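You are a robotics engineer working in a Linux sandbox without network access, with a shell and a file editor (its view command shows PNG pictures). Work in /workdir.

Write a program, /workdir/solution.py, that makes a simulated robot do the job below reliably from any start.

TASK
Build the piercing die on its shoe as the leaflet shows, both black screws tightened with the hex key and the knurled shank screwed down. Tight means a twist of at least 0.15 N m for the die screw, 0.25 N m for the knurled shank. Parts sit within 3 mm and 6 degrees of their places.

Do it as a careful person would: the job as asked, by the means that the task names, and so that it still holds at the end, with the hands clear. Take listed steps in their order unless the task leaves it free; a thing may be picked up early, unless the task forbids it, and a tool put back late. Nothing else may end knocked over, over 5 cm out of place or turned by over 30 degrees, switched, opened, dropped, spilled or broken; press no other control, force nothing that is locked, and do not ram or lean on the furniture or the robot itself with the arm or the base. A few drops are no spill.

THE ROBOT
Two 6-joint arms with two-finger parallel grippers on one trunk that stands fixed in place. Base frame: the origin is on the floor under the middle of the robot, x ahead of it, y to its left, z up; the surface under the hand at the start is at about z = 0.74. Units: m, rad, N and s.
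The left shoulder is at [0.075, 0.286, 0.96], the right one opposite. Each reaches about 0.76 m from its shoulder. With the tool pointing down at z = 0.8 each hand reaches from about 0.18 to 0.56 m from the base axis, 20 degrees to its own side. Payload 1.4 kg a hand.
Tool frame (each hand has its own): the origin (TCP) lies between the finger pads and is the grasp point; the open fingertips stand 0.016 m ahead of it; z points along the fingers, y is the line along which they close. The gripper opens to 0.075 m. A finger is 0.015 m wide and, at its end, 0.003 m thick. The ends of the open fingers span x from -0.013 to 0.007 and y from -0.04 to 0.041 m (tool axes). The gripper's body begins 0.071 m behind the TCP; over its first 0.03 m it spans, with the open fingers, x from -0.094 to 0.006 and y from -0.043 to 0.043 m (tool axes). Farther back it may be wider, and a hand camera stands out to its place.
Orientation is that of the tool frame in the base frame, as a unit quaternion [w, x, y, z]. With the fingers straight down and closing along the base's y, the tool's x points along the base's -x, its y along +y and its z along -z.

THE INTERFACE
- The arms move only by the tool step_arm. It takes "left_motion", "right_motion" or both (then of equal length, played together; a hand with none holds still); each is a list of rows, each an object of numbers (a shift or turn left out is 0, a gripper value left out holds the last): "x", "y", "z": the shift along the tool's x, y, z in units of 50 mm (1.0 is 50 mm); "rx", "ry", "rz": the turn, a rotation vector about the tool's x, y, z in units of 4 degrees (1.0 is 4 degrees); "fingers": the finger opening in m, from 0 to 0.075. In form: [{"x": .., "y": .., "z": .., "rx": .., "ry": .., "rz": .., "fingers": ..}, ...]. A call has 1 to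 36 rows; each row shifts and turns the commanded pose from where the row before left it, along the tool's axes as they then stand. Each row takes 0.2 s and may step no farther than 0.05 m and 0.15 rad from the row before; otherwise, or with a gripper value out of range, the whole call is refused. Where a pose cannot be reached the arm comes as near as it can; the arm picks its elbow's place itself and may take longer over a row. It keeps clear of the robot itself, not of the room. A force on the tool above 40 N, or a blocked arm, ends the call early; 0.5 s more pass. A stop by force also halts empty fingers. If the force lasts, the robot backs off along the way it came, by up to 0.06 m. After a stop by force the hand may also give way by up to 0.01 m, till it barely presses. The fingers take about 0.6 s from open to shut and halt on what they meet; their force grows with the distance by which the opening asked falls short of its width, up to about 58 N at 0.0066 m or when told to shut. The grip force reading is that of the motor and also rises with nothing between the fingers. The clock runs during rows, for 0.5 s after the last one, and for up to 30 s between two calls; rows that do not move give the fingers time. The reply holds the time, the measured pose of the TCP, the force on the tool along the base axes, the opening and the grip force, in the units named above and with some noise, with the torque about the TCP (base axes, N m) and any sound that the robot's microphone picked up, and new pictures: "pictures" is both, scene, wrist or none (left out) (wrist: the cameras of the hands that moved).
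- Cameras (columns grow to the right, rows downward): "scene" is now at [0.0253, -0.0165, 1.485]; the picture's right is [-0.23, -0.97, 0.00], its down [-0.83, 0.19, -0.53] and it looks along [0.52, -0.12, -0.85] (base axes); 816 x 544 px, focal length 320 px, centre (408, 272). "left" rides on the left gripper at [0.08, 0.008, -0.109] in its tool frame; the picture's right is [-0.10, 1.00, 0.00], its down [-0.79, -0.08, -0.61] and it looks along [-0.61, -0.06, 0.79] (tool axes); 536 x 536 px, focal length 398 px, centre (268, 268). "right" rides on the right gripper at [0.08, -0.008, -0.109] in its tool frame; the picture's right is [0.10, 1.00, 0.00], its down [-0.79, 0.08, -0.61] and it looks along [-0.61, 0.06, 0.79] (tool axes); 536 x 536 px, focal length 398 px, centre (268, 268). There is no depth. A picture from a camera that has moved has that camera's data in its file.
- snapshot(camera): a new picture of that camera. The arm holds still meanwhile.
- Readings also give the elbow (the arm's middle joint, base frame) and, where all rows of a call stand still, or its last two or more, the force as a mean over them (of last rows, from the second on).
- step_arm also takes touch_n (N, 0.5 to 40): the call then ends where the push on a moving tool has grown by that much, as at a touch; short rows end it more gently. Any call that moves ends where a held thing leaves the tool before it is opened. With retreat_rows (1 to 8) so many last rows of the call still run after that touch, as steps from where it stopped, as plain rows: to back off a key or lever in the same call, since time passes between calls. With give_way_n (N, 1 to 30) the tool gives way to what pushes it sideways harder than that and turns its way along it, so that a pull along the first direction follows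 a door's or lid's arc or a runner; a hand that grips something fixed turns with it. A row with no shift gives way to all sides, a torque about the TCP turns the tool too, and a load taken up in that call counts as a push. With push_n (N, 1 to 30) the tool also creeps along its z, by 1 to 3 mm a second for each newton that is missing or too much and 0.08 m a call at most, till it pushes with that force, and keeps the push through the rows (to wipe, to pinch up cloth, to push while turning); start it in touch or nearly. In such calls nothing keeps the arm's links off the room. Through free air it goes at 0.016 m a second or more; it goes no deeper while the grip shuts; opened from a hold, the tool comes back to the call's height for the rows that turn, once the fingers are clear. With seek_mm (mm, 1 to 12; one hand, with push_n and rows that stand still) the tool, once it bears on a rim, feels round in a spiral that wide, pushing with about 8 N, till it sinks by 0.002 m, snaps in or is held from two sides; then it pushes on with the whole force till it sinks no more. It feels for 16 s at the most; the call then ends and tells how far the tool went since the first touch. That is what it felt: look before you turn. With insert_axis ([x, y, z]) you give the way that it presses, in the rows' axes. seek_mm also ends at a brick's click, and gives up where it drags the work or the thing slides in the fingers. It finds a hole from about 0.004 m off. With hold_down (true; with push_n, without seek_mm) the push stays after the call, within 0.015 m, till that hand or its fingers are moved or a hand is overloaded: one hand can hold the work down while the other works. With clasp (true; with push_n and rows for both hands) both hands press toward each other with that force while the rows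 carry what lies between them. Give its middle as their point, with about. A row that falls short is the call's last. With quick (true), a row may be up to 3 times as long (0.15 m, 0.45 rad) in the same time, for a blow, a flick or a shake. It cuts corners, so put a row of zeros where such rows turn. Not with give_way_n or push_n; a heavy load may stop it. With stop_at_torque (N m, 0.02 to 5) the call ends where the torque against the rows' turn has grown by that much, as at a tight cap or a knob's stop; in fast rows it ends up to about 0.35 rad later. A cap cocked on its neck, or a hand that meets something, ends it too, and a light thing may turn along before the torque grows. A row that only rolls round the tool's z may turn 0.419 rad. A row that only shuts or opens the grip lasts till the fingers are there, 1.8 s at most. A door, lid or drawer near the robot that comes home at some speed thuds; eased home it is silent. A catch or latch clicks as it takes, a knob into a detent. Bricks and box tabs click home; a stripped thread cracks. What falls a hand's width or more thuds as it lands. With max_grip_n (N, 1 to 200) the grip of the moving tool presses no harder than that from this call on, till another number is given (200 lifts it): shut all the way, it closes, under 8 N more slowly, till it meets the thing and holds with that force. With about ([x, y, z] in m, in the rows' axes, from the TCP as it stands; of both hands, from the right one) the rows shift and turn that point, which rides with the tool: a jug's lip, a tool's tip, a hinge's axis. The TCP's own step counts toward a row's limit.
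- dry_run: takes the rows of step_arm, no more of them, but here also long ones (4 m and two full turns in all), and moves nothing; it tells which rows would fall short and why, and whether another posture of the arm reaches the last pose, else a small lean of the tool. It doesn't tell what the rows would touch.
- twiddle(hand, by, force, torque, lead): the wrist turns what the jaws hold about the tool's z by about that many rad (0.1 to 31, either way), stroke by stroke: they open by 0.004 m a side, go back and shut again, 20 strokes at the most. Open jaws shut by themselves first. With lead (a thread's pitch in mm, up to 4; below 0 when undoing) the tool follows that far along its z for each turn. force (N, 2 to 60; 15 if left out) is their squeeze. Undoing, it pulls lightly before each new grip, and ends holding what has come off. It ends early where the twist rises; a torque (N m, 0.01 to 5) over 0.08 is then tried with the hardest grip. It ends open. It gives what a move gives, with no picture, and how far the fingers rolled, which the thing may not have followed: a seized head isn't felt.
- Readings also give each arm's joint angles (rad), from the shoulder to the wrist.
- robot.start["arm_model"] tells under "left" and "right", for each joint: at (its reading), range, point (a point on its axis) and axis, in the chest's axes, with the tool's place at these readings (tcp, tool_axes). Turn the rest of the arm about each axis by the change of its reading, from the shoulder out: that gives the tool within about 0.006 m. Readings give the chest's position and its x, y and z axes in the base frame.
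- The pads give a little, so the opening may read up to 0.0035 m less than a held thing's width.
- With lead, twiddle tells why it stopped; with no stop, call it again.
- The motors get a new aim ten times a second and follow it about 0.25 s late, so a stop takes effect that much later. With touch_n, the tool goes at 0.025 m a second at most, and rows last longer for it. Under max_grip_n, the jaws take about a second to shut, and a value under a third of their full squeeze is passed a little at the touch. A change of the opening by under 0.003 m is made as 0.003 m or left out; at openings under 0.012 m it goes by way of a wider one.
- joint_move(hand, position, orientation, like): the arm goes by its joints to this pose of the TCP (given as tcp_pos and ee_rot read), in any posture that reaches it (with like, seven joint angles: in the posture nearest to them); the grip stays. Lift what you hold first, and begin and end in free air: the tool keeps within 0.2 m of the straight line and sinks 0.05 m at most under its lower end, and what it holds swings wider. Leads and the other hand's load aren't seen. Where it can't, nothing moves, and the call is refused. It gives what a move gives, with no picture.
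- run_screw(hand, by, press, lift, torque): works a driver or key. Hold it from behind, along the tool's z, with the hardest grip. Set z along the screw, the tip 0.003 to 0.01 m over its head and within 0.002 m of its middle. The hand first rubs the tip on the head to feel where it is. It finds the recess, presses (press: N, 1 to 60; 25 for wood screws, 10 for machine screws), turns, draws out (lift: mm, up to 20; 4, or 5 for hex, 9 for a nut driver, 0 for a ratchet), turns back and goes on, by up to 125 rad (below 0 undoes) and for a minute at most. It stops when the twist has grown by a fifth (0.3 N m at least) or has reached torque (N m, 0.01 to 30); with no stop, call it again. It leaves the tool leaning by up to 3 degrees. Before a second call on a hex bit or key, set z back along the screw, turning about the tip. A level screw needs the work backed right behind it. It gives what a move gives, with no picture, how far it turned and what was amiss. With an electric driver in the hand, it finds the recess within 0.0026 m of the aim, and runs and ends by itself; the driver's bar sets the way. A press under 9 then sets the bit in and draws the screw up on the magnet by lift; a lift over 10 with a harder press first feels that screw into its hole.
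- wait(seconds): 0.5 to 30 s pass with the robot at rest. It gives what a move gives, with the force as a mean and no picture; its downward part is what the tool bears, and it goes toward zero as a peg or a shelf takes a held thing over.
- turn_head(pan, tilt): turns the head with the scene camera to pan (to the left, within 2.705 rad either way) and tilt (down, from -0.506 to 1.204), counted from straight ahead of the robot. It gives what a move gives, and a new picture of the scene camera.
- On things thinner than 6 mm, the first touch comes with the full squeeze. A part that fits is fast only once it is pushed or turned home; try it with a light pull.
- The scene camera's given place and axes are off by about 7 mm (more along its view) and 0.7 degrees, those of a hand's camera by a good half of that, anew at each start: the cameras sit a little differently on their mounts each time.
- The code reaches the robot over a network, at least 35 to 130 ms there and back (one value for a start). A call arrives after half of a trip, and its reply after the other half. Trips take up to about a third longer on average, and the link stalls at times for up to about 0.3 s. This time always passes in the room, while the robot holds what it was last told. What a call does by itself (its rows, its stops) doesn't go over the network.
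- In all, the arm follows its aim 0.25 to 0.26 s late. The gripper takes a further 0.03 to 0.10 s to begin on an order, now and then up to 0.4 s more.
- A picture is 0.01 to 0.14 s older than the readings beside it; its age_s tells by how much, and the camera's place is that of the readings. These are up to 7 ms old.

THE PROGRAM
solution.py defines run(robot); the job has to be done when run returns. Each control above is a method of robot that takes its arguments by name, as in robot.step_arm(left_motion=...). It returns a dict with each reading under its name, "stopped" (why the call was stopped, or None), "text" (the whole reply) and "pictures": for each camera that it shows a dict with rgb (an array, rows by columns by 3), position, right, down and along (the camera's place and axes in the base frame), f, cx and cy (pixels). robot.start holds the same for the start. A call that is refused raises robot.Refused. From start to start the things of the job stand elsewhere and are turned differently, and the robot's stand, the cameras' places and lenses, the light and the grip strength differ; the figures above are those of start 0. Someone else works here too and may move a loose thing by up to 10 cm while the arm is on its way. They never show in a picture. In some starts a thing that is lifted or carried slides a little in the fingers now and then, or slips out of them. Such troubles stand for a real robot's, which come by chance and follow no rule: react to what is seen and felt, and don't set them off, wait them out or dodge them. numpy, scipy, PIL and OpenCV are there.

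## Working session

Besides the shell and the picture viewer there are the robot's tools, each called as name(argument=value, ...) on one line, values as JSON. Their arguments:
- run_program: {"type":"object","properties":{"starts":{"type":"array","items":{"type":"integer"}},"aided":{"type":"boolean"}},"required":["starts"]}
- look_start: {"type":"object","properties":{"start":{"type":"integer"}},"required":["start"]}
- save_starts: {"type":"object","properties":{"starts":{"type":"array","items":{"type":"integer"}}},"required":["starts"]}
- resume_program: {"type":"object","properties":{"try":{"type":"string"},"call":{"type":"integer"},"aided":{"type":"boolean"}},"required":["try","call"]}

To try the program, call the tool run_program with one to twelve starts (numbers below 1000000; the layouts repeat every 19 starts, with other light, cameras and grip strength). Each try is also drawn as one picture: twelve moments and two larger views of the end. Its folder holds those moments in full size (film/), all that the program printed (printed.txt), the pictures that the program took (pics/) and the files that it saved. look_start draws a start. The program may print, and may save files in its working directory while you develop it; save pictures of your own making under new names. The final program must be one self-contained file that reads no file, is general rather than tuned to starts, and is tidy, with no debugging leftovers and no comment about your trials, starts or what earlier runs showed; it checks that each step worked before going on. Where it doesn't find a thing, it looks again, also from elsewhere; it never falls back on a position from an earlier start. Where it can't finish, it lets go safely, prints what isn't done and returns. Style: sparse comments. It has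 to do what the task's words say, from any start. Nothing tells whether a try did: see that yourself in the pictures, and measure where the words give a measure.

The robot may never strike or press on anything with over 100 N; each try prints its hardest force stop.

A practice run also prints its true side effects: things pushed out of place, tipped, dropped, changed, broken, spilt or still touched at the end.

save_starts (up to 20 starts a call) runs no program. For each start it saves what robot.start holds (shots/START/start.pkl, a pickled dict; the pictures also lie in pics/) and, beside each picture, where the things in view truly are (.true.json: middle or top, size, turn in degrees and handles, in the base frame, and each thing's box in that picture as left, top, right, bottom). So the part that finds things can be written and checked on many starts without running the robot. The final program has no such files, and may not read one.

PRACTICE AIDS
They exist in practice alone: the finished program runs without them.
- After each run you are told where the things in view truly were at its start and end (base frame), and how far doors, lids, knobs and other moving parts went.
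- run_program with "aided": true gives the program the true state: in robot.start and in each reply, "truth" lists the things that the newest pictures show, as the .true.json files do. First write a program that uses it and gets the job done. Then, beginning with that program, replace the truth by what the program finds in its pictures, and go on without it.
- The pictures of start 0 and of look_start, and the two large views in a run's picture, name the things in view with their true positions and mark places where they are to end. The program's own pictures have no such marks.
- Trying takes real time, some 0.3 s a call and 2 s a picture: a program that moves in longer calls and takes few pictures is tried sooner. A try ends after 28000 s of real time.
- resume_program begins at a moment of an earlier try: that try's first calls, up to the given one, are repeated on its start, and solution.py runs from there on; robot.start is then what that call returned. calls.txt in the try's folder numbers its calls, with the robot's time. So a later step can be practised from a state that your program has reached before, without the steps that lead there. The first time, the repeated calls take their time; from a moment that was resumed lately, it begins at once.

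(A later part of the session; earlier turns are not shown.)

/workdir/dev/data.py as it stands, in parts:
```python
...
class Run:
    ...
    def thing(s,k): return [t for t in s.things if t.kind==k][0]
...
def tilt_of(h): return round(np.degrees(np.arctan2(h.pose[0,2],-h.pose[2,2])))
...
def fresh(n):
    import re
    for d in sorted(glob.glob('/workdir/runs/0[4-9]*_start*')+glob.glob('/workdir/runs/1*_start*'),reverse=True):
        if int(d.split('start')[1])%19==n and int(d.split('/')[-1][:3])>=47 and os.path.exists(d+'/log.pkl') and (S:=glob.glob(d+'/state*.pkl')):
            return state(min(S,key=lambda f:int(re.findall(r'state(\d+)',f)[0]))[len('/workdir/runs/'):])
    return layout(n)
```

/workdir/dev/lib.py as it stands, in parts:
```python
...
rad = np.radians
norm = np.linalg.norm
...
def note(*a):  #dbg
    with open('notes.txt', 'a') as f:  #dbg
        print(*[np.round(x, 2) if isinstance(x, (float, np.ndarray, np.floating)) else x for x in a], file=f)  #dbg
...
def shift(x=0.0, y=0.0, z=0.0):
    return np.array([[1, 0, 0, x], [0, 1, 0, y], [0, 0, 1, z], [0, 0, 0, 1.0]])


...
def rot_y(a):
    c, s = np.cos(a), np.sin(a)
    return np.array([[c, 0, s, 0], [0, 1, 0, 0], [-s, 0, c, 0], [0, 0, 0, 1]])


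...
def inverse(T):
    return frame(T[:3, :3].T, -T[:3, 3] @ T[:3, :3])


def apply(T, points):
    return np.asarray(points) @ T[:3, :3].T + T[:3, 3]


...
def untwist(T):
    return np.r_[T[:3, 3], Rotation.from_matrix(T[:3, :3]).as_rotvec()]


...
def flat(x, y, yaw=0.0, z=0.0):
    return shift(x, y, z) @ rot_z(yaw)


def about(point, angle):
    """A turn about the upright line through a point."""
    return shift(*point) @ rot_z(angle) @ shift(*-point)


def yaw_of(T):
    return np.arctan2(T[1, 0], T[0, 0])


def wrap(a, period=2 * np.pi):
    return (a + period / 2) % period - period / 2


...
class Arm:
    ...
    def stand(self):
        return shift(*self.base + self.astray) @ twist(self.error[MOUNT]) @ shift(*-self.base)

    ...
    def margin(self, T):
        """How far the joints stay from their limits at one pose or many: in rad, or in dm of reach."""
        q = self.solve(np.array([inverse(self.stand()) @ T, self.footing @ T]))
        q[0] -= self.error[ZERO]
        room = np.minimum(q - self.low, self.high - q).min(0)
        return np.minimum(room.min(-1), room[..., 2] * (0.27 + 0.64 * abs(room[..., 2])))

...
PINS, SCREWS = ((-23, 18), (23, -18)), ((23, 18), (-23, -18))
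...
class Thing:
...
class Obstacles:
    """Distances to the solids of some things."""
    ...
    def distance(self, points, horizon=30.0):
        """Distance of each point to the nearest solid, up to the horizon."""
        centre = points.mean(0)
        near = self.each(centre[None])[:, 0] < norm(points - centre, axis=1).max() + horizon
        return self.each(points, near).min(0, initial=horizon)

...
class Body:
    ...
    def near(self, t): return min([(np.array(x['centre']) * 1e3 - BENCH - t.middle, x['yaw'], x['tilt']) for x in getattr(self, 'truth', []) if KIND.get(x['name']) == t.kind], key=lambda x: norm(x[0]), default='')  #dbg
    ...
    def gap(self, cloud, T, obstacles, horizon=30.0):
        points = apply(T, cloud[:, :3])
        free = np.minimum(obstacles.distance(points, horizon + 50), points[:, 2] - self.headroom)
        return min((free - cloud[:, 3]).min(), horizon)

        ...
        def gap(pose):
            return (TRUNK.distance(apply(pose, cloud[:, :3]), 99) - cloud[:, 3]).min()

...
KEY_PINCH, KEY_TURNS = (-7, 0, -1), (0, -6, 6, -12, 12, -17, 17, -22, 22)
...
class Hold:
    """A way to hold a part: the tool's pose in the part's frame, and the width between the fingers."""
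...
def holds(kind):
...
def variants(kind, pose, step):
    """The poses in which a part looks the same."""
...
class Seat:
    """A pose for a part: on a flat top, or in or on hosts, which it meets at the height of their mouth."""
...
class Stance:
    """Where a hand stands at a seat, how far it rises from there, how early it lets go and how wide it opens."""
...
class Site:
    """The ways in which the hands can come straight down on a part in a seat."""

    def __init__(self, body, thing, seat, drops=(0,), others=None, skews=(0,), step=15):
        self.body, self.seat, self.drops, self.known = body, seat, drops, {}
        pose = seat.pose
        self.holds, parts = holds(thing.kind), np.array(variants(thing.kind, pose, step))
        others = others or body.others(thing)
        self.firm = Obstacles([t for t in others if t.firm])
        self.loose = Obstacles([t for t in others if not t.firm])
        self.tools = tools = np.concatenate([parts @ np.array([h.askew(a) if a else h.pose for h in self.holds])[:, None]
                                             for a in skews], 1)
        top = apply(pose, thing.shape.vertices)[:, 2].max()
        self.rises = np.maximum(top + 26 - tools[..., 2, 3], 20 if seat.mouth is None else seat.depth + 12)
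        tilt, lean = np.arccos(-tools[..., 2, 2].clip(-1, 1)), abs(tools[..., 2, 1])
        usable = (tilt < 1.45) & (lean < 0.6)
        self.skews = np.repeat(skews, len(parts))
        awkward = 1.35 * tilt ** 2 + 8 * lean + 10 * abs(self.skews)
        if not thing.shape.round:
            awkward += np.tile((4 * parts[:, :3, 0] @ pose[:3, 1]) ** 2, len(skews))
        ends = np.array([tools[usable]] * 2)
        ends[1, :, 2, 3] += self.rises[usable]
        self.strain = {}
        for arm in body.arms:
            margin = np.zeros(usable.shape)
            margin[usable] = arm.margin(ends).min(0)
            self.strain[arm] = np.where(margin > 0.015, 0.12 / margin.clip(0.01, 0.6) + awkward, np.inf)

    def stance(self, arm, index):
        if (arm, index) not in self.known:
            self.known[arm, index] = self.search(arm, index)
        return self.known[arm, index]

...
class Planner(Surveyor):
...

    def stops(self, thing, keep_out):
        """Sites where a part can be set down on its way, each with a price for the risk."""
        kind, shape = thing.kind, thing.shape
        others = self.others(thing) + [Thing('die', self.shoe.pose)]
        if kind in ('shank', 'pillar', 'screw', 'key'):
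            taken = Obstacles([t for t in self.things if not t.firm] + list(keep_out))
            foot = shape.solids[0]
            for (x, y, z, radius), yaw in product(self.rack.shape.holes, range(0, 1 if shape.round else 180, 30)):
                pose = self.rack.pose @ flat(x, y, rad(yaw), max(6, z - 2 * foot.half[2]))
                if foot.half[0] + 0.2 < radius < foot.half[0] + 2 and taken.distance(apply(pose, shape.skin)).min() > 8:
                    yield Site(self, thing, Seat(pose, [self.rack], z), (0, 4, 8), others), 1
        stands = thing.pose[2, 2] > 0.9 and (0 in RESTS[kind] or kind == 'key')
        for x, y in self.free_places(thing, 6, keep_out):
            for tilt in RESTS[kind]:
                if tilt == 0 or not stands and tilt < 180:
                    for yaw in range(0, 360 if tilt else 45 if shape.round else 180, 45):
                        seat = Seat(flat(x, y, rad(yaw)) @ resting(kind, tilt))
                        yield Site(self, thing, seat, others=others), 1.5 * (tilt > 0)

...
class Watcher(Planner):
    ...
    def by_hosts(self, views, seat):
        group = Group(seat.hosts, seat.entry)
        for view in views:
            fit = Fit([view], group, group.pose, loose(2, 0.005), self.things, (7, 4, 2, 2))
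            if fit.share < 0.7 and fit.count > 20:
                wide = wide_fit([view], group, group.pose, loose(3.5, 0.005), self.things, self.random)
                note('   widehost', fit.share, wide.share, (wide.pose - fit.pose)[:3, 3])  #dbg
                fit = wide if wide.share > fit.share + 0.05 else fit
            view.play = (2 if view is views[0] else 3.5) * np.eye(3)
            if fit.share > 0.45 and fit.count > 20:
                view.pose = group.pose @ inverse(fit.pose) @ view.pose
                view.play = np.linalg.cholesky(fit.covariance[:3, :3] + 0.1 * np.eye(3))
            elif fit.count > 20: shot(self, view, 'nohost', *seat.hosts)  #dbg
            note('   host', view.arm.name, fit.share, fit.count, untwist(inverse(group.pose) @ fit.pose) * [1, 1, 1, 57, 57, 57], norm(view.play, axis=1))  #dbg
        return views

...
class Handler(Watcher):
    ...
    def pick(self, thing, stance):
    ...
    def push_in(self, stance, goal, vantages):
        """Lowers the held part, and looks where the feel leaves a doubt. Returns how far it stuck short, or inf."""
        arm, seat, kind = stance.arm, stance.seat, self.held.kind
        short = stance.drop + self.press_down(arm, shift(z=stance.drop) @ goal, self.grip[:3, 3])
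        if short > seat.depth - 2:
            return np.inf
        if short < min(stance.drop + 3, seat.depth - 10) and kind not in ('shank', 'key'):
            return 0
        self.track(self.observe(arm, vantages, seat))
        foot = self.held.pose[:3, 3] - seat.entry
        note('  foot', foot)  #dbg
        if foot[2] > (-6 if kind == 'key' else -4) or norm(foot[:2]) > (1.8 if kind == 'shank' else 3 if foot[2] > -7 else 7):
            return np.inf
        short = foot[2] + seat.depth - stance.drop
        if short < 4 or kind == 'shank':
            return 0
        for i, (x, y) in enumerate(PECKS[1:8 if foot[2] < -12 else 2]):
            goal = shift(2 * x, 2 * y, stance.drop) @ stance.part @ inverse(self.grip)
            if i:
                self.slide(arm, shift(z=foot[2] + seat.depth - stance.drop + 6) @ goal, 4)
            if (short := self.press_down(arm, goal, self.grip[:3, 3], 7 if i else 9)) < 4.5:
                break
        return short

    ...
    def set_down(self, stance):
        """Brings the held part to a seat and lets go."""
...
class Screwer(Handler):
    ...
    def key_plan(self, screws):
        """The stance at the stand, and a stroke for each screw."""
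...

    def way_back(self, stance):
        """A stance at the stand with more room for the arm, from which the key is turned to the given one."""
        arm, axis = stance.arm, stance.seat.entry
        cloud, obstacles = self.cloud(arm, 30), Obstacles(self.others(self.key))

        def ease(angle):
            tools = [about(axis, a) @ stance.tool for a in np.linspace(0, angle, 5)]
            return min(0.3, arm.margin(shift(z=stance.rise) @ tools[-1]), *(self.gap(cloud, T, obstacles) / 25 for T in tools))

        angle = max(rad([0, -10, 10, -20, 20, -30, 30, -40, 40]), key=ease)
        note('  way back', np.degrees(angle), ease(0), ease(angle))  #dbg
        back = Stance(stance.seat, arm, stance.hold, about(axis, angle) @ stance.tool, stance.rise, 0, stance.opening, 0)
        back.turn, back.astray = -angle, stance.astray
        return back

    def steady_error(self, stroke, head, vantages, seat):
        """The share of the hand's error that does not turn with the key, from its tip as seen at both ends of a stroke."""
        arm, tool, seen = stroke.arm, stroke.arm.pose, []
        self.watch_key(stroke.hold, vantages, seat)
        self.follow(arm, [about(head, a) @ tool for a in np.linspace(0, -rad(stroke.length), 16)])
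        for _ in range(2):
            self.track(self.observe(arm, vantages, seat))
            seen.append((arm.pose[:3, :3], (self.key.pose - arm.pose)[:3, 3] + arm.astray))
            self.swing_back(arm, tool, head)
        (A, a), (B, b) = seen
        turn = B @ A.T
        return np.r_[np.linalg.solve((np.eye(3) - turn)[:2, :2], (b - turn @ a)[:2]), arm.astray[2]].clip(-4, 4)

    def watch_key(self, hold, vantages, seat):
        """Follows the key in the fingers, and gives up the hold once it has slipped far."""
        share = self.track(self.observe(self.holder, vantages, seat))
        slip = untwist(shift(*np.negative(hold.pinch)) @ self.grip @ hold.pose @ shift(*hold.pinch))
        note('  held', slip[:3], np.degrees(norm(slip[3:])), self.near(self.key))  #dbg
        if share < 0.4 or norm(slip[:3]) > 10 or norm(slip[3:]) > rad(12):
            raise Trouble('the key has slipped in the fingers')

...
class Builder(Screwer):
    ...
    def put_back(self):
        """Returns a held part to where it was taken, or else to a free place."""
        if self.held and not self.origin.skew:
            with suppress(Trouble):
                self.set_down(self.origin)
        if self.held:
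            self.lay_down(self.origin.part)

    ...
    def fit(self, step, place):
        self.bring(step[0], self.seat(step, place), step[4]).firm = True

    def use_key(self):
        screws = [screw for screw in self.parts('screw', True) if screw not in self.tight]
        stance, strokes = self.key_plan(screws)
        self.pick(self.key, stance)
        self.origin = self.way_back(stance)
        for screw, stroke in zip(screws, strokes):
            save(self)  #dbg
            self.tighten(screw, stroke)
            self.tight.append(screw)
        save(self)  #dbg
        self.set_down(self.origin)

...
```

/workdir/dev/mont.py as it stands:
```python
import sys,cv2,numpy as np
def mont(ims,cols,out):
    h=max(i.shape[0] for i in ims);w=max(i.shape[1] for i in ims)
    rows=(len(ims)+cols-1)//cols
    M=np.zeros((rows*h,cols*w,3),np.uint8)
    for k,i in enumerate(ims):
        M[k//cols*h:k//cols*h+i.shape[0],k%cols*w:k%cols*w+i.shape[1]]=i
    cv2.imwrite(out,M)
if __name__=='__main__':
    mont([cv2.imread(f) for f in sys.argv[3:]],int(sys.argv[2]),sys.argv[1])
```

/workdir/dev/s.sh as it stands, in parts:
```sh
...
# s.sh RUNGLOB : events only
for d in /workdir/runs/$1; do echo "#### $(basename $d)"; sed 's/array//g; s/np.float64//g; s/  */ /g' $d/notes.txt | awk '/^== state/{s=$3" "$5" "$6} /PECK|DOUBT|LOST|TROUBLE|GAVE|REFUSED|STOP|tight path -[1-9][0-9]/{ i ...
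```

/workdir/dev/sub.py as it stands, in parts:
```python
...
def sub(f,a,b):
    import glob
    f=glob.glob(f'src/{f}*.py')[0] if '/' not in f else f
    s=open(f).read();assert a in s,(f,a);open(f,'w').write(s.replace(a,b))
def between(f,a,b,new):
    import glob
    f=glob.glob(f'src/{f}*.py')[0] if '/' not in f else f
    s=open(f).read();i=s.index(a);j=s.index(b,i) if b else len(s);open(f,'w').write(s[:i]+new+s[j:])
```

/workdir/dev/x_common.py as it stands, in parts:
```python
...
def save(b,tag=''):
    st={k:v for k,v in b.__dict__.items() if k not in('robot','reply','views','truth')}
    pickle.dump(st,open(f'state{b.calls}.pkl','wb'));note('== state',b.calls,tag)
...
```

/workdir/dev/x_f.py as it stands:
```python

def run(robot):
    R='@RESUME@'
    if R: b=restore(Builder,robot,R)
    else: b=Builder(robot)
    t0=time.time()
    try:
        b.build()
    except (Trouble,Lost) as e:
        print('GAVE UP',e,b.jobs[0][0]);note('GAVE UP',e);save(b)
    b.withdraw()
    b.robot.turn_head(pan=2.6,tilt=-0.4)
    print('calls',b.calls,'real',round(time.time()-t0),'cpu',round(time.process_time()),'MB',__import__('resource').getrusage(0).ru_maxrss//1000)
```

```bash
cd /workdir && for d in runs/059_* runs/057_*; do echo $d; grep -h "key plan\|  held\|way back\|TROUBLE.*key" $d/notes.txt | sed 's/array//g; s/np.float64//g; s/  */ /g' | cut -c1-60 | awk '/held/{n++; if(n==1||n%5==0) print; last=$0; next} {if(last)print "L",last; last=""; n=0; print}' | head -24; done 2>&1 | head -150
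```

```text
runs/059_start22
key plan 11.04 right tilt 24.0 0 [126, 126]
 way back 10.0 0.28 0.3
 held [-0.11 0.1 -1.67] 0.85 
 held [2.42 0.06 1.78] 1.79 
 held [2.67 0.12 2.16] 1.51 
 held [ 3.29 -0.03 1.88] 1.51 
 held [3.52 0.18 2.33] 1.27 
 held [5.47 0.2 4.6 ] 2.6 
 held [6. 0.12 4.4 ] 2.8 
runs/059_start23
key plan 12.82 right tilt 40.0 12 [126, 126]
 way back 10.0 0.26 0.3
 held [-1.77 0.15 1.47] 0.48 
 held [-1.02 0.22 1.94] 1.32 
 held [0.24 0.2 0.85] 3.25 
 held [2.1 0.13 0.08] 9.73 
 held [3.26 0.14 0.11] 10.62 
 held [ 4.25 0.08 -0.96] 11.22 
L  held [ 5.74 0.13 -1.27] 12.08 
TROUBLE the key has slipped in the fingers
key plan 7.85 right tilt 40.0 12 [126]
 way back 10.0 0.25 0.3
 held [ 1.99 0.11 -1.51] 0.95 
 held [ 3.37 0.15 -2.49] 0.65 
 held [ 4.28 0.07 -3.03] 2.17 
runs/059_start24
key plan 10.98 right tilt 16.0 0 [126, 126]
 way back 30.0 0.18 0.3
 held [ 0.1 -0.07 -1.04] 0.48 
 held [1.16 0.36 1.92] 2.69 
 held [1.49 0.41 1.8 ] 2.64 
 held [2.5 0.38 1.94] 5.45 
 held [2.58 0.11 3.41] 8.88 
L  held [2.88 0.42 5.46] 13.54 
TROUBLE the key has slipped in the fingers
key plan right 0.42 0.97 tilt 0 [ -7. 0. 107.] drop 0 [ 285.
runs/059_start28
key plan 14.73 right tilt 48.0 17 [126, 126]
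 way back 10.0 0.14 0.3
 held [ 1.34 -0.18 3.37] 2.56 
 held [0.47 0.15 6.66] 4.36 
 held [1.79 0.21 7.56] 7.08 
 held [3.37 0.26 7.68] 8.01 
 held [5.16 0.22 7.61] 9.0 
L  held [6.86 0.16 7.53] 9.81 
TROUBLE the key has slipped in the fingers
key plan 14.73 right tilt 48.0 17 [126, 126]
 way back 10.0 0.14 0.3
 held [ 0.25 0.43 -4.36] 2.35 
 held [ 5. 0.02 -7.84] 3.42 
L  held [ 5.71 0.19 -8.23] 0.57 
TROUBLE the key has slipped in the fingers
key plan 9.75 right tilt 48.0 17 [126]
 way back 10.0 0.14 0.3
 held [ 4.26 0.32 -2.36] 3.86 
 held [ 6.14 0.14 -3.92] 2.75 
 held [ 6.72 0.19 -4.11] 0.82 
 held [ 8.32 0.21 -3.13] 8.08 
 held [ 9.27 0.18 -3.88] 9.05 
L  held [ 9.27 0.18 -3.88] 9.05 
TROUBLE the key has slipped in the fingers
runs/059_start31
key plan 14.84 right tilt 48.0 17 [126, 126]
 way back 10.0 0.13 0.3
 held [-2.37 0.02 0.11] 1.9 
 held [-1.74 0.01 4.09] 3.34 
 held [-0.36 0.02 4.54] 4.14 
 held [2.26 0.02 6.71] 4.56 
 held [4.22 0.15 6.89] 4.71 
 held [5.72 0.13 6.86] 5.22 
L  held [7.3 0.15 7.36] 5.79 
TROUBLE the key has slipped in the fingers
key plan 9.84 right tilt 48.0 17 [126]
 way back 10.0 0.13 0.3
 held [-0.05 0.1 0.01] 0.44 
 held [ 1.07 0.19 -0.31] 0.56 
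L  held [ 1.23 0.12 -0.73] 0.3 
key plan right 1.93 2.1 tilt 56 [ -3.09 0. 101.64] drop 0 [ 
key plan right 2.1 3.31 tilt 56 [ -3.09 0. 101.64] drop 0 [5
 way back 10.0 0.27 0.3
runs/059_start32
key plan 17.67 right tilt 64.0 22 [126, 126]
 way back 10.0 0.3 0.3
 held [-0.53 -0.12 4.47] 1.7 
 held [-1.03 0.04 7.23] 1.75 
 held [0.33 0.09 8.22] 1.82 
 held [2.44 0.1 9.09] 2.2 
 held [4.05 0.12 9.25] 2.23 
L  held [4.05 0.12 9.25] 2.23 
TROUBLE the key has slipped in the fingers
runs/059_start49
key plan 15.37 right tilt 56.0 12 [126, 126]
 way back 10.0 0.17 0.3
 held [0.83 0.08 0.35] 0.51 
 held [1.4 0.2 1.22] 1.71 
 held [2.69 0.2 1.78] 4.12 
 held [4.22 0.25 2.15] 5.44 
 held [5.86 0.26 2.85] 10.39 
L  held [5.93 0.26 2.74] 12.77 
TROUBLE the key has slipped in the fingers
key plan 10.22 right tilt 56.0 12 [126]
 way back 10.0 0.17 0.3
 held [ 1.96 0.32 -1.5 ] 0.86 
 held [ 4.14 0.28 -2.24] 0.82 
 held [ 5.5 0.29 -2.29] 3.09 
L  held [ 6.8 0.24 -2.55] 4.76 
key plan right 1.13 1.44 tilt 0 [ 0. 9.18 81.25] drop 0 [ 53
key plan right 0.97 2.29 tilt 0 [ 0. 10.54 78.47] drop 0 [ 5
key plan right 1.13 1.44 tilt 0 [ 0. 9.18 81.25] drop 0 [ 53
key plan right 1.01 2.29 tilt 0 [ 0. 10.54 78.47] drop 0 [ 5
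key plan right 3.48 0.97 tilt 0 [ 0. 7.1 68.53] drop 0 [ 537
key plan right 1.13 1.44 tilt 0 [ 0. 9.18 66.25] drop 0 [ 53
key plan right 3.48 0.97 tilt 0 [ 0. 7.1 68.53] drop 0 [ 537
key plan right 0.99 2.29 tilt 0 [ 0. 10.54 78.47] drop 0 [ 5
key plan right 0.77 0.84 tilt 180 [ -0. -10.28 55.8 ] drop 0
runs/059_start67
key plan 14.66 right tilt 48.0 17 [126, 126]
 way back 10.0 0.13 0.3
 held [-2.28 -0.02 3.36] 0.42 
 held [-2.59 0.2 5.68] 1.82 
 held [-1.4 0.25 5.7 ] 2.33 
 held [0.15 0.19 6.15] 3.22 
 held [2.11 0.05 4.27] 4.17 
 held [3.41 0.1 4.43] 4.73 
 held [5.07 0.11 4.66] 6.0 
 held [5.9 0.11 4.57] 6.64 
runs/057_start12
key plan 14.83 right tilt 48.0 17 [126, 126]
 way back 10.0 0.13 0.3
 held [ 4.33 -0.23 7.51] 1.49 
L  held [ 3.33 -0.07 9.61] 1.71 
TROUBLE the key has slipped in the fingers
key plan 14.83 right tilt 48.0 17 [126, 126]
 way back 10.0 0.13 0.3
 held [ 0.68 0.12 -0.25] 0.54 
 held [1.04 0.2 0.3 ] 0.91 
 held [2.04 0.26 1.01] 1.78 
 held [3.16 0.28 1.17] 2.62 
 held [7.86 0.23 2.35] 0.8 
L  held [11.22 0.06 2.74] 0.48 
TROUBLE the key has slipped in the fingers
key plan 9.84 right tilt 48.0 17 [126]
 way back 10.0 0.13 0.3
 held [-3.49 0.24 -1.03] 0.51 
 held [1.58 0.4 4.35] 2.21 
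 held [5.45 0.23 4.4 ] 3.48 
L  held [5.45 0.23 4.4 ] 3.48 
key plan right 3.79 0.54 tilt 0 [ -0. -11.44 66.87] drop 0 [
key plan right 3.79 0.54 tilt 0 [ -0. -11.44 66.87] drop 0 [
```

```bash
cd /workdir && cat src/m3_things.py src/m0_geom.py
```

```text
# ---------------------------------------------------------------- things

COLOURS = ['steel', 'polished', 'black', 'brass', 'bronze', 'blue', 'grey', 'bright', 'hole', 'cream', 'red']


def ring(x, y, z, radius, count=24):
    """Points on a level circle and their tangents."""
    a = np.arange(count) * 2 * np.pi / count
    return np.c_[x + radius * np.cos(a), y + radius * np.sin(a), z + 0 * a], np.c_[-np.sin(a), np.cos(a), 0 * a]


def polygon(corners, step):
    """Points along a closed polygon and their tangents."""
    sides = np.roll(corners, -1, 0) - corners
    ends = np.r_[0, np.cumsum(norm(sides, axis=1))]
    count = max(int(ends[-1] / step), 8)
    at = (np.arange(count) + 0.5) * ends[-1] / count
    i = np.searchsorted(ends, at) - 1
    tangents = unit(sides[i])
    return corners[i] + tangents * (at - ends[i])[:, None], tangents


class Solid:
    """An upright cylinder (one size) or slab with cut corners (two sizes), from z0 to z1."""

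    def __init__(self, z0, z1, size, colour, corner=0.0, chamfer=0.6, at=np.eye(4), sides=24):
        self.round = np.isscalar(size)
        self.half = np.r_[np.ones(2) * size, z1 - z0] / 2
        self.pose = at @ shift(z=(z0 + z1) / 2)
        self.colour, self.corner, self.chamfer, self.sides = colour, corner, chamfer, sides
        h = self.half[2]
        self.vertices = np.vstack([self.section(z, inset) for z, inset in
                                   ((-h, chamfer), (chamfer - h, 0), (h - chamfer, 0), (h, chamfer))])

    def section(self, z, inset=0.0):
        a, b = self.half[:2] - inset
        if self.round:
            return apply(self.pose, ring(0, 0, z, a, self.sides)[0])
        c = max(self.corner, 0.1)
        half = np.array([(a, b - c), (a - c, b), (c - a, b), (-a, b - c)])
        return apply(self.pose, np.c_[np.vstack([half, -half]), np.full(8, z)])

    def surface(self, step):
        """Points on the solid, and their normals times the area that each stands for."""
        a, b, h = self.half
        levels = max(round(2 * h / step), 2)
        points, normals = [], []
        for z in ((np.arange(levels) + 0.5) / levels * 2 - 1) * h:
            around, tangents = polygon(self.section(z), step)
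            points.append(around)
            normals.append(np.cross(tangents, self.pose[:3, 2]) * norm(np.diff(around, axis=0), axis=1).max() * 2 * h / levels)
        fine = min(step * 0.7, a / 2.6)
        x, y = np.meshgrid(*(np.arange(0.5 - round(w / fine), round(w / fine)) * w / round(w / fine) for w in (a, b)))
        inside = np.hypot(x, y) < a if self.round else abs(x) + abs(y) < a + b - self.corner
        for s in (-1, 1):
            points.append(apply(self.pose, np.c_[x[inside], y[inside], np.full(inside.sum(), s * h)]))
            normals.append(np.tile(s * self.pose[:3, 2] * 4 * a * b / x.size, (inside.sum(), 1)))
        return np.vstack(points), np.vstack(normals)


class Shape:
    """Solids, and the mouths (x, y, z, radius) of the holes in their top faces."""

    def __init__(self, solids, holes=()):
        self.solids, self.holes = solids, np.reshape(holes, (-1, 4))
        self.vertices = np.vstack([s.vertices for s in solids])
        self.height = self.vertices[:, 2].max()
        self.radius = norm(self.vertices[:, :2], axis=1).max()
        self.round = all(s.round for s in solids)
        self.skin = np.vstack([polygon(s.section(z), 8 + self.radius / 10)[0] for s in solids
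                               for z in np.linspace(-s.half[2], s.half[2], 2 + int(s.half[2] / 8))])
        faces = [s.surface(1.6 + (self.radius + self.height / 4) / 14) for s in solids]
        self.points, self.normals = (np.vstack(column) for column in zip(*faces))
        self.colours = np.repeat([COLOURS.index(s.colour) for s in solids], [len(f[0]) for f in faces])
        for x, y, z, radius in self.holes:
            mouth = (norm(self.points[:, :2] - (x, y), axis=1) < radius) & (self.normals[:, 2] != 0)
            self.colours[mouth] = COLOURS.index('hole')


def turned(*steps, bore=0):
    """A round part from its (length, diameter, colour) steps, foot first."""
    levels = np.cumsum([0] + [step[0] for step in steps])
    solids = [Solid(z0, z1, d, colour) for z0, z1, (_, d, colour) in zip(levels, levels[1:], steps)]
    return Shape(solids, [(0, 0, levels[-1], bore / 2)] if bore else ())


def drilled(size, corner, height, colour, holes, extras=()):
    return Shape([Solid(0, height, size, colour, corner, 0.3), *extras], [(x, y, height, r) for x, y, r in holes])


def clamps(x, size, height, colour, bolt=(15, 7)):
    return [solid for s in (-1, 1) for solid in (Solid(0, height, size, colour, at=shift(s * x)),
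                                                 Solid(height, height + bolt[1], bolt[0], colour, at=shift(s * x)))]


PINS, SCREWS = ((-23, 18), (23, -18)), ((23, 18), (-23, -18))
PILLARS, PUNCHES = ((-58, 0), (58, 0)), ((-12.5, 0), (12.5, 0))
RACK_HOLES = ((-75, 55, 8.4), (-25, 55, 8.4), (25, 55, 5.4), (75, 55, 5.4), (-75, 0, 5.4), (-25, 0, 5.4),
              (25, 0, 4), (75, 0, 4), (-50, -55, 4.4), (0, -55, 8.4), (50, -55, 8.4))
LEAN = shift(z=4) @ rot_y(np.pi / 6)


def holes(places, radius):
    return [(x, y, radius) for x, y in places]


SHAPES = {
    'shoe': drilled((180, 100), 6, 25, 'grey', holes(PILLARS, 9) + holes(PINS, 5.9) + holes(SCREWS, 4.85),
                    clamps(104, (28, 40), 8, 'grey')),
    'rack': drilled((200, 165), 4, 25, 'cream', RACK_HOLES, clamps(111, (22, 22), 5, 'cream')),
    'block': drilled((68, 56), 3, 16, 'grey', holes(PINS, 6.1) + holes(SCREWS, 4.9) + holes(PUNCHES, 9.1)),
    'plate': drilled((160, 50), 5, 18, 'bright', holes(PILLARS, 13.1) + holes(PUNCHES, 6.1) + [(0, 0, 5.1)]),
    'pin': turned((35, 10, 'steel')),
    'button': turned((16, 16, 'brass'), (9, 19, 'brass'), bore=10.5),
    'screw': turned((21, 8, 'black'), (8, 13, 'black')),
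    'pillar': turned((110, 16, 'polished')),
    'spring': turned((50, 32, 'blue'), bore=18),
    'bush': turned((18, 24, 'bronze'), (9, 30, 'bronze'), bore=17),
    'punch': turned((37, 10, 'steel'), (10, 14, 'black')),
    'shank': turned((16, 7, 'black'), (10, 44, 'black'), (37, 20, 'steel')),
    'stand': drilled((50, 55), 4, 25, 'cream', [(0, 0, 4.4)], clamps(35, (16.5, 17), 4, 'cream', (10.5, 5.5))),
    'key': Shape([Solid(0, 100, 6.75, 'black', sides=6), Solid(100, 118, (80, 18), 'red', 3, 2.5)]),
    'leaflet': Shape([Solid(0, 300, (150, 423), 'cream', at=LEAN @ shift(74)), Solid(0, 4, (300, 423), 'cream', at=shift(149))]),
    'card': Shape([Solid(-1, 0, (297, 420), 'cream', chamfer=0)]),
    'die': Shape([Solid(25, 116, (160, 50), 'grey')]),
    'hand': Shape([Solid(-85, -45, (104, 96), 'black', at=shift(-44)), Solid(-215, -85, 80, 'black', at=shift(-44)),
                   Solid(-130, -98, (110, 50), 'black', at=shift(50))]),
    'trunk': Shape([Solid(45, 116, (260, 850), 'grey', at=shift(38)), Solid(110, 800, 110, 'grey'),
                    *[Solid(110, 260, 120, 'grey', at=shift(60, y)) for y in (-300, 300)]]),
}


PARTS = {'pin': 2, 'block': 1, 'button': 2, 'screw': 2, 'pillar': 2, 'spring': 2, 'plate': 1, 'bush': 2, 'punch': 2,
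         'shank': 1, 'key': 1}
REVERSIBLE = ('pin', 'pillar', 'spring')
# How far from upright a part comes to rest on a flat top, in degrees.
RESTS = {'pin': (0, 90), 'block': (0,), 'button': (0, 85, 180), 'screw': (81, 180), 'pillar': (90,),
         'spring': (0, 90), 'plate': (0,), 'bush': (0, 81, 180), 'punch': (0, 87), 'shank': (108,), 'key': (90,)}


def resting(kind, tilt):
    """Pose of a part that rests at the origin."""
    T = (rot_x if kind == 'key' else rot_y)(rad(tilt)) @ shift(z=-SHAPES[kind].height / 2)
    return shift(z=-apply(T, SHAPES[kind].vertices)[:, 2].min()) @ T


class Thing:
    seat = None

    def __init__(self, kind, pose):
        self.kind, self.shape, self.pose = kind, SHAPES[kind], pose
        self.firm = kind not in PARTS

    @property
    def middle(self):
        return apply(self.pose, UP * self.shape.height / 2)

    @property
    def top(self):
        """Height of the level face on which a part may lie, or None."""
        if self.firm and self.kind in ('shoe', 'rack', 'block', 'plate'):
            return self.pose[2, 3] + self.shape.holes[0, 2]


def whole_hand(arm):
    """A hand with its fingers, as a thing that may be in the way of a view."""
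    hand, fingers = Thing('hand', arm.pose), []
    for z, side in product(range(16, -56, -6), (-1, 1)):
        low, thick = (np.interp(5 - z, -FINGER[:, 0], FINGER[:, i]) for i in (1, 2))
        fingers.append(Solid(z - 8, z + 2, (11 - low, thick + 3), 'black',
                             at=shift((7 + low) / 2, side * (arm.width + thick + 1) / 2)))
    hand.shape = Shape(hand.shape.solids + fingers)
    return hand


class Obstacles:
    """Distances to the solids of some things."""

    def __init__(self, things):
        solids = [(t.pose @ s.pose, s) for t in things for s in t.shape.solids]
        self.back = np.array([inverse(T)[:3] for T, _ in solids]).reshape(-1, 3, 4)
        self.half = np.array([s.half for _, s in solids]).reshape(-1, 3, 1)
        self.round = np.array([s.round for _, s in solids], bool)

    def each(self, points, chosen=slice(None)):
        back, half, is_round = self.back[chosen], self.half[chosen], self.round[chosen]
        local = abs(back[:, :, :3] @ points.T + back[:, :, 3:])
        local[is_round, 0] = np.hypot(local[is_round, 0], local[is_round, 1])
        local[is_round, 1] = 0
        local -= half
        return np.where(local.max(1) > 0, np.sqrt((np.maximum(local, 0) ** 2).sum(1)), local.max(1))

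    def distance(self, points, horizon=30.0):
        """Distance of each point to the nearest solid, up to the horizon."""
        centre = points.mean(0)
        near = self.each(centre[None])[:, 0] < norm(points - centre, axis=1).max() + horizon
        return self.each(points, near).min(0, initial=horizon)

    def hidden(self, points, eye):
        """Which points lie behind a solid, seen from the eye."""
        start = self.back[:, :, :3] @ points.T + self.back[:, :, 3:]
        ray = self.back[:, :, :3] @ unit(eye - points).T
        ray[abs(ray) < 1e-9] = 1e-9
        half = self.half - 0.9
        a, b = (-half - start) / ray, (half - start) / ray
        enter, leave = np.minimum(a, b), np.maximum(a, b)
        s, r = start[self.round, :2], ray[self.round, :2]
        square = (r * r).sum(1)
        nearest = -(s * r).sum(1) / square
        room = nearest ** 2 - ((s * s).sum(1) - half[self.round, 0] ** 2) / square
        chord = np.where(room > 0, np.sqrt(abs(room)), -1)
        enter[self.round, 0], leave[self.round, 0] = nearest - chord, nearest + chord
        return (np.maximum(enter.max(1), 0) < np.minimum(leave.min(1), norm(eye - points, axis=1))).any(0)
"""Builds the piercing die on its shoe.

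Lengths are in mm. The world frame is the base frame with z = 0 on the bench top.
"""
from collections import Counter
from contextlib import suppress
from functools import cache
from itertools import combinations, compress, product

import cv2
import numpy as np
from scipy.optimize import least_squares, milp
from scipy.spatial.transform import Rotation
import pickle, time, os, sys  #dbg

cv2.setNumThreads(1)
rad = np.radians
norm = np.linalg.norm
BENCH = np.array([0, 0, 740.0])
UP = np.array([0, 0, 1.0])


class Trouble(Exception):
    """A step did not work out."""


class Lost(Exception):
    """A thing is no longer where it was thought to be."""

    def __init__(self, thing, how):
        super().__init__(f'the {thing.kind} {how}')
        self.thing = thing


LOG = []  #dbg
def note(*a):  #dbg
    with open('notes.txt', 'a') as f:  #dbg
        print(*[np.round(x, 2) if isinstance(x, (float, np.ndarray, np.floating)) else x for x in a], file=f)  #dbg
np.set_printoptions(precision=2, suppress=True, linewidth=170)  #dbg


# ---------------------------------------------------------------- geometry

def shift(x=0.0, y=0.0, z=0.0):
    return np.array([[1, 0, 0, x], [0, 1, 0, y], [0, 0, 1, z], [0, 0, 0, 1.0]])


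def rot_x(a):
    c, s = np.cos(a), np.sin(a)
    return np.array([[1, 0, 0, 0], [0, c, -s, 0], [0, s, c, 0], [0, 0, 0, 1]])


def rot_y(a):
    c, s = np.cos(a), np.sin(a)
    return np.array([[c, 0, s, 0], [0, 1, 0, 0], [-s, 0, c, 0], [0, 0, 0, 1]])


def rot_z(a):
    c, s = np.cos(a), np.sin(a)
    return np.array([[c, -s, 0, 0], [s, c, 0, 0], [0, 0, 1, 0], [0, 0, 0, 1]])


def frame(R, p):
    T = np.eye(4)
    T[:3, :3], T[:3, 3] = R, p
    return T


def inverse(T):
    return frame(T[:3, :3].T, -T[:3, 3] @ T[:3, :3])


def apply(T, points):
    return np.asarray(points) @ T[:3, :3].T + T[:3, 3]


def twist(x):
    """Pose from a shift and a rotation vector."""
    return frame(cv2.Rodrigues(np.array(x[3:6], float))[0], x[:3])


def untwist(T):
    return np.r_[T[:3, 3], Rotation.from_matrix(T[:3, :3]).as_rotvec()]


def adjoint(T):
    A = np.zeros((6, 6))
    A[:3, :3] = A[3:, 3:] = T[:3, :3]
    A[:3, 3:] = np.cross(T[:3, 3], T[:3, :3], axisb=0, axisc=0)
    return A


def flat(x, y, yaw=0.0, z=0.0):
    return shift(x, y, z) @ rot_z(yaw)


def about(point, angle):
    """A turn about the upright line through a point."""
    return shift(*point) @ rot_z(angle) @ shift(*-point)


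def yaw_of(T):
    return np.arctan2(T[1, 0], T[0, 0])


def wrap(a, period=2 * np.pi):
    return (a + period / 2) % period - period / 2


def unit(v):
    return v / np.maximum(norm(v, axis=-1, keepdims=True), 1e-9)


def blend(A, B, t):
    return A @ twist(untwist(inverse(A) @ B) * t)


DOWN = np.diag([-1.0, 1, -1, 1])


def pointing(heading, tilt):
    """Tool turned down, its fingers leaning by tilt toward heading, the camera on the other side."""
    return rot_z(heading) @ rot_y(-tilt) @ DOWN
```

```bash
cd /workdir && cat dev/sub.py && PYTHONPATH=dev python - <<'EOF'
from sub import *
sub('m8_', "if fit.share < 0.7 and fit.count > 20:", "if fit.share < 0.65 and fit.count > 20:")
sub('m8_', "wide.share > fit.share + 0.05", "wide.share > fit.share + 0.1")
sub('m8_', "(-6 if kind == 'key' else -4)", "(-13 if kind == 'key' else -4)")
sub('m7_', "skews=(0,), step=15):\n        self.body, self.seat, self.drops, self.known = body, seat, drops, {}\n        pose = seat.pose\n        self.holds, parts = holds(thing.kind), np.array(variants(thing.kind, pose, step))",
 "skews=(0,), step=15, hold=None):\n        self.body, self.seat, self.drops, self.known = body, seat, drops, {}\n        pose = seat.pose\n        self.holds, parts = [hold] if hold else holds(thing.kind), np.array(variants(thing.kind, pose, step))")
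between('m7_', "    def stops(self, thing, keep_out):", "        stands = thing.pose", '''    def rack_seats(self, thing, keep_out=()):
        """The free holes of the rack in which a part can stand."""
        taken, shape = Obstacles([t for t in self.things if not t.firm and t is not self.held] + list(keep_out)), thing.shape
        foot = shape.solids[0]
        for (x, y, z, radius), yaw in product(self.rack.shape.holes, range(0, 1 if shape.round else 180, 30)):
            pose = self.rack.pose @ flat(x, y, rad(yaw), max(6, z - 2 * foot.half[2]))
            if foot.half[0] + 0.2 < radius < foot.half[0] + 2 and taken.distance(apply(pose, shape.skin)).min() > 8:
                yield Seat(pose, [self.rack], z)

    def stops(self, thing, keep_out):
        """Sites where a part can be set down on its way, each with a price for the risk."""
        kind, shape = thing.kind, thing.shape
        others = self.others(thing) + [Thing('die', self.shoe.pose)]
        for seat in self.rack_seats(thing, keep_out) if kind in ('shank', 'pillar', 'screw', 'key') else ():
            yield Site(self, thing, seat, (0, 4, 8), others), 1
''')
sub('m8b_', '''        slip = untwist(shift(*np.negative(hold.pinch)) @ self.grip @ hold.pose @ shift(*hold.pinch))
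        note('  held', slip[:3], np.degrees(norm(slip[3:])), self.near(self.key))  #dbg
        if share < 0.4 or norm(slip[:3]) > 10 or norm(slip[3:]) > rad(12):''',
'''        slip = apply(inverse(self.grip), hold.pinch) - apply(hold.pose, hold.pinch)
        tilt = norm(untwist(self.grip @ hold.pose)[3:])
        note('  held', slip, np.degrees(tilt), self.near(self.key))  #dbg
        if share < 0.4 or abs(slip[0]) > 16 or abs(slip[2]) > 9 or tilt > rad(12):''')
between('m8b_', "    def way_back(self, stance):", "    def steady_error", '''    def way_back(self, stance):
        """A stance at the stand with more room for the arm, from which the key is turned to the given one."""
        arm, axis = stance.arm, stance.seat.entry
        cloud, obstacles = self.cloud(arm, 30), Obstacles(self.others(self.key))

        def ease(angle):
            tools = [about(axis, a) @ stance.tool for a in np.linspace(0, angle, 5)]
            return min(0.3, arm.margin(shift(z=stance.rise) @ tools[-1]), *(self.gap(cloud, T, obstacles) / 25 for T in tools))

        angle = max(rad([0, -10, 10, -20, 20, -30, 30, -40, 40]), key=ease)
        note('  way back', np.degrees(angle), ease(0), ease(angle))  #dbg
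        back = Stance(stance.seat, arm, stance.hold, about(axis, angle) @ stance.tool, stance.rise, 0, stance.opening, 0)
        back.turn, back.astray = -angle, stance.astray
        return back

    def return_key(self, origin):
        """Puts the key into its stand with the hold that it has by now, or into the rack where that cannot be done."""
        hold = Hold(inverse(self.grip), origin.hold.pinch, origin.hold.width, 0)
        for seats in ([self.home], self.rack_seats(self.key)):
            stances = filter(None, (Site(self, self.key, seat, hold=hold).stance(origin.arm, 0) for seat in seats))
            if stance := min(stances, key=lambda stance: stance.cost, default=None):
                note('  return key', stance.cost, stance.seat.hosts[0].kind, np.degrees(wrap(yaw_of(stance.part) - yaw_of(self.home.pose), np.pi)))  #dbg
                if stance.seat.hosts == origin.seat.hosts:
                    stance.astray = origin.astray
                with suppress(Trouble):
                    self.set_down(self.way_back(stance) if stance.seat is self.home else stance)
            if not self.held:
                return

''')
sub('m9_build', '''        if self.held and not self.origin.skew:
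''', '''        if self.held and self.held is self.key:
            self.return_key(self.origin)
        if self.held and not self.origin.skew:
''')
sub('m9_build', '''        self.pick(self.key, stance)
        self.origin = self.way_back(stance)
''', '''        self.origin = stance
        self.pick(self.key, stance)
''')
sub('m9_build', '''        save(self)  #dbg
        self.set_down(self.origin)
''', '''        save(self)  #dbg
        self.put_back()
''')
EOF
python dev/build.py dev/x_common.py dev/x_f.py; cat dev/build.py; cat dev/data.py dev/p5.py
```

```text
import os
os.chdir('/workdir')
def sub(f,a,b):
    import glob
    f=glob.glob(f'src/{f}*.py')[0] if '/' not in f else f
    s=open(f).read();assert a in s,(f,a);open(f,'w').write(s.replace(a,b))
def between(f,a,b,new):
    import glob
    f=glob.glob(f'src/{f}*.py')[0] if '/' not in f else f
    s=open(f).read();i=s.index(a);j=s.index(b,i) if b else len(s);open(f,'w').write(s[:i]+new+s[j:])
import sys,glob,re,os
os.chdir('/workdir')
final='final' in sys.argv
main=[a for a in sys.argv[1:] if a!='final']
files=sorted(f for f in glob.glob('src/m*.py') if not (main and 'main' in f))+main
s=''.join(open(f).read() for f in files)
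s=s.replace('@RESUME@',open('dev/RESUME').read().strip())
if final:
    s=''.join(l for l in s.splitlines(True) if '#dbg' not in l)
    s=re.sub(r'\n{4,}','\n\n\n',s)
open('solution.py','w').write(s)
open('dev/lib.py','w').write(''.join(open(f).read() for f in sorted(glob.glob('src/m*.py'))))
compile(s,'solution.py','exec')
from lib import *
import glob
from mont import mont
def load(f):
    d=pickle.load(open(f,'rb'))
    arms={n:Arm(n,d['start']) for n in('left','right')};V=[]
    for n,p,q,sl,w in d['views']:
        a=arms.get(n)
        if a: a.q,a.slack,a.width=q,sl,w
        V.append(View(p,a))
    T={}
    for L in d['truth']:
        for t in L or []: T[(t['name'],tuple(np.round(t['centre'],2)))]=t
    return arms,V,list(T.values())
def ortho(v,x0,x1,y0,y1,z,s):
    x,y=np.meshgrid(np.arange(x1,x0,-s),np.arange(y1,y0,-s),indexing='ij')
    return sample(v.rgb,v.project(np.dstack([x,y,0*x+z])))[:,:,::-1].copy()
class Run:
    def __init__(s,f):
        if not f.endswith('pkl'): f=sorted(glob.glob(f'/workdir/runs/{f}/log.pkl'))[-1]
        s.d=d=pickle.load(open(f,'rb'));s.arms={n:Arm(n,d['start']) for n in('left','right')}
        for a,e in zip(s.arms.values(),d['err']): a.error=e
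        s.things=[Thing(*t) for t in d['things']];s.truth=list((d['truth'] or {}).values())
        s.pics=[l for l in d['log'] if l[0] in('pic','cal')]
    def view(s,l):
        if isinstance(l,int): l=s.pics[l]
        a=s.arms[l[1]];a.q,a.slack,a.width=l[4:7];p=dict(s.d['start']['pictures'][l[1]],rgb=l[3]);v=View(p,a);v.tag=l[2];return v
    def thing(s,k): return [t for t in s.things if t.kind==k][0]
def overlay(v,things,centre=None,half=60,s=4,others=(),gamma=.8):
    im=np.clip((v.rgb[:,:,::-1]/255.)**gamma*255,0,255).astype(np.uint8)
    c=np.array([268,268]) if centre is None else np.clip(v.project(centre).astype(int),half,536-half)
    if centre is None: half=268
    im=cv2.resize(im[c[1]-half:c[1]+half,c[0]-half:c[0]+half],None,fx=s,fy=s,interpolation=cv2.INTER_CUBIC)
    for t in things:
        P=edge_points(v,t,t.pose,others)[0]
        for p in v.project(apply(t.pose,P)): cv2.circle(im,tuple(np.round(((p-c+half+.5)*s-.5)*8).astype(int).tolist()),7,(0,255,0),-1,cv2.LINE_AA,3)
    return im
Arm.astray=np.zeros(3)
def state(f):
    b=Builder.__new__(Builder);b.__dict__.update(pickle.load(open('/workdir/runs/'+f,'rb')));b.__dict__.setdefault('holder',None);b.__dict__.setdefault('doubt',1.0);b.clouds={a:hand_cloud(a.side) for a in b.arms}
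    for t in b.things: t.shape=SHAPES[t.kind]
    for a in b.arms: a.set_error(a.error)
    b.home=Seat(b.home.pose,[b.stand],25)
    return b
def tilt_of(h): return round(np.degrees(np.arctan2(h.pose[0,2],-h.pose[2,2])))
def layout_dir(n): return '019_start1' if n==1 else f'024_start{n}' if n in(0,3,4,6,7,8,9) else f'025_start{n}'
def layout(n):
    b=layout0(n)
    for t in b.things: t.shape=SHAPES[t.kind]
    r=Run(layout_dir(n));b.views=[r.view(l) for l in r.pics];b.locate_leaflet(b.views);b.truth=r.truth
    b.bench[b.bench[:,0]>b.bench[:,0].mean(),0]-=45
    return b
def layout0(n): return state(layout_dir(n)+'/'+sorted(glob.glob(f'/workdir/runs/{layout_dir(n)}/state*.pkl'))[0].split('/')[-1])
exec('KIND='+open('/workdir/dev/x_common.py').read().split('KIND=')[1].split('def finish')[0])

def fresh(n):
    import re
    for d in sorted(glob.glob('/workdir/runs/0[4-9]*_start*')+glob.glob('/workdir/runs/1*_start*'),reverse=True):
        if int(d.split('start')[1])%19==n and int(d.split('/')[-1][:3])>=47 and os.path.exists(d+'/log.pkl') and (S:=glob.glob(d+'/state*.pkl')):
            return state(min(S,key=lambda f:int(re.findall(r'state(\d+)',f)[0]))[len('/workdir/runs/'):])
    return layout(n)
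from data import *
import lib,sys
b=state(sys.argv[1]);k=b.key;t0=time.time()
print(len(holds('key')),k.middle,b.rack.pose[:3,3])
src=b.source(k);print('source',src.best_cost(),time.time()-t0)
for s,risk in b.stops(k,()):
    r=transfer(src,s)
    print(s.seat.pose[:3,3].round(),round(np.degrees(yaw_of(s.seat.pose))),r and (round(r[0],1),r[1].arm.name,tilt_of(r[1].hold),r[1].hold.width,r[1].opening,round(r[1].cost,1),round(r[2].cost,1),round(r[1].arm.margin(r[1].tool),2),round(r[1].arm.margin(r[2].tool),2),r[1].rise))
print(time.time()-t0)
```

```bash
cd /workdir/dev && cat > p6.py <<'EOF'
from data import *
import lib,sys
lib.note=lambda *a:None
for n in map(int,sys.argv[1:]):
    b=fresh(n);k=b.key;t0=time.time();b.headroom=0
    # as after the screws: pins, block, buttons and screws are fitted
    b.things=[t for t in b.things if t.kind not in('pin','block','button','screw')]
    blk=Thing('block',b.shoe.pose@shift(z=25));blk.firm=True;b.things.append(blk)
    sc=[Thing('screw',b.shoe.pose@shift(x,y,24.5)) for x,y in SCREWS]
    for s in sc: s.firm=True
    b.things+=sc
    st,strokes=b.key_plan(sc);b.held=k;b.holder=st.arm
    out=[]
    for a,dx in ((0,0),(-14,0),(14,0),(-8,10),(8,-10),(-8,-10),(8,10)):
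        P=shift(dx,0,108)@rot_y(rad(a))@shift(0,0,-108)@st.hold.pose
        h=Hold(P,KEY_PINCH,18,0)
        s=Site(b,k,b.home,hold=h).stance(st.arm,0)
        r=min([x.cost for x in (Site(b,k,seat,hold=h).stance(st.arm,0) for seat in b.rack_seats(k)) if x],default=np.inf)
        out.append(f"{s.cost if s else np.inf:4.1f}/{r:3.1f}")
    print(n,st.arm.name[0],tilt_of(st.hold),st.opening-40,' '.join(out),round(time.time()-t0),flush=True)
EOF
export OMP_NUM_THREADS=1 OPENBLAS_NUM_THREADS=1; (python p6.py 0 1 2 3 4 5 6 7 8 9 > /tmp/a.txt 2>&1 &) ; python p6.py 10 11 12 13 14 15 16 17 18 > /tmp/b.txt 2>&1; sleep 5; cat /tmp/a.txt /tmp/b.txt
```

```text
0 r 56 12  3.3/1.7  3.0/2.4  inf/1.3  3.0/2.1  4.0/1.4  2.9/2.1  4.7/1.4 0
1 r 40 6  1.9/1.3  1.9/1.6  4.4/inf  1.8/1.4  2.2/2.2  1.8/1.4  3.0/inf 0
2 r 8 0  0.5/inf  0.7/inf  0.5/inf  0.6/inf  0.5/inf  0.6/inf  0.5/inf 0
3 r 24 0  0.9/inf  1.1/1.0  2.2/inf  1.0/1.3  1.0/inf  0.9/1.0  1.3/inf 0
4 r 40 12  2.1/1.3  1.9/1.6  5.3/inf  1.9/1.4  2.5/3.0  1.8/1.4  3.2/inf 0
5 r 16 0  1.0/inf  0.9/1.1  1.2/inf  0.9/inf  1.7/inf  0.8/2.1  3.4/inf 0
6 r 48 17  3.5/inf  3.0/2.1  inf/inf  3.3/2.4  4.2/inf  3.2/1.9  7.8/inf 0
7 r 40 6  1.8/1.3  1.9/1.6  4.1/inf  1.8/1.4  2.1/2.1  1.7/1.4  2.9/inf 0
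8 r 40 12  2.4/inf  2.5/2.9  4.5/inf  2.4/inf  2.8/inf  2.3/inf  3.4/inf 0
9 r 48 17  3.5/inf  3.0/2.1  inf/inf  3.3/2.4  4.3/inf  3.2/1.9 10.1/inf 0
10 r 48 17  3.6/1.6  2.9/2.0  inf/inf  3.1/1.7  4.8/3.0  2.9/1.7  inf/inf 0
11 r 56 12  2.9/1.7  2.7/2.4  inf/1.1  2.7/2.1  4.2/1.4  2.5/2.1  inf/1.4 0
12 r 48 17  3.6/inf  3.1/2.1  inf/inf  3.3/2.5  4.5/inf  3.3/1.9  inf/inf 0
13 r 64 22  4.5/inf  4.7/11.7  5.4/inf  4.4/inf  4.5/inf  4.6/7.1  4.5/inf 0
14 r 32 6  1.3/0.8  1.4/1.3  8.9/inf  1.3/1.1  1.7/0.8  1.3/1.1  2.9/1.4 0
15 r 48 17  3.6/inf  3.1/2.1  inf/inf  3.3/2.4  4.4/inf  3.3/1.9  inf/inf 0
16 l 48 12  2.6/1.4  2.1/2.0  inf/0.9  2.1/1.7  6.0/1.1  1.9/1.7  inf/1.1 1
17 r 24 0  1.0/inf  1.3/inf  1.1/inf  1.1/inf  1.0/inf  1.2/inf  1.0/inf 0
18 r 40 6  1.9/1.3  1.9/1.6  4.2/inf  1.8/1.4  2.2/2.4  1.8/1.4  2.9/inf 0
```

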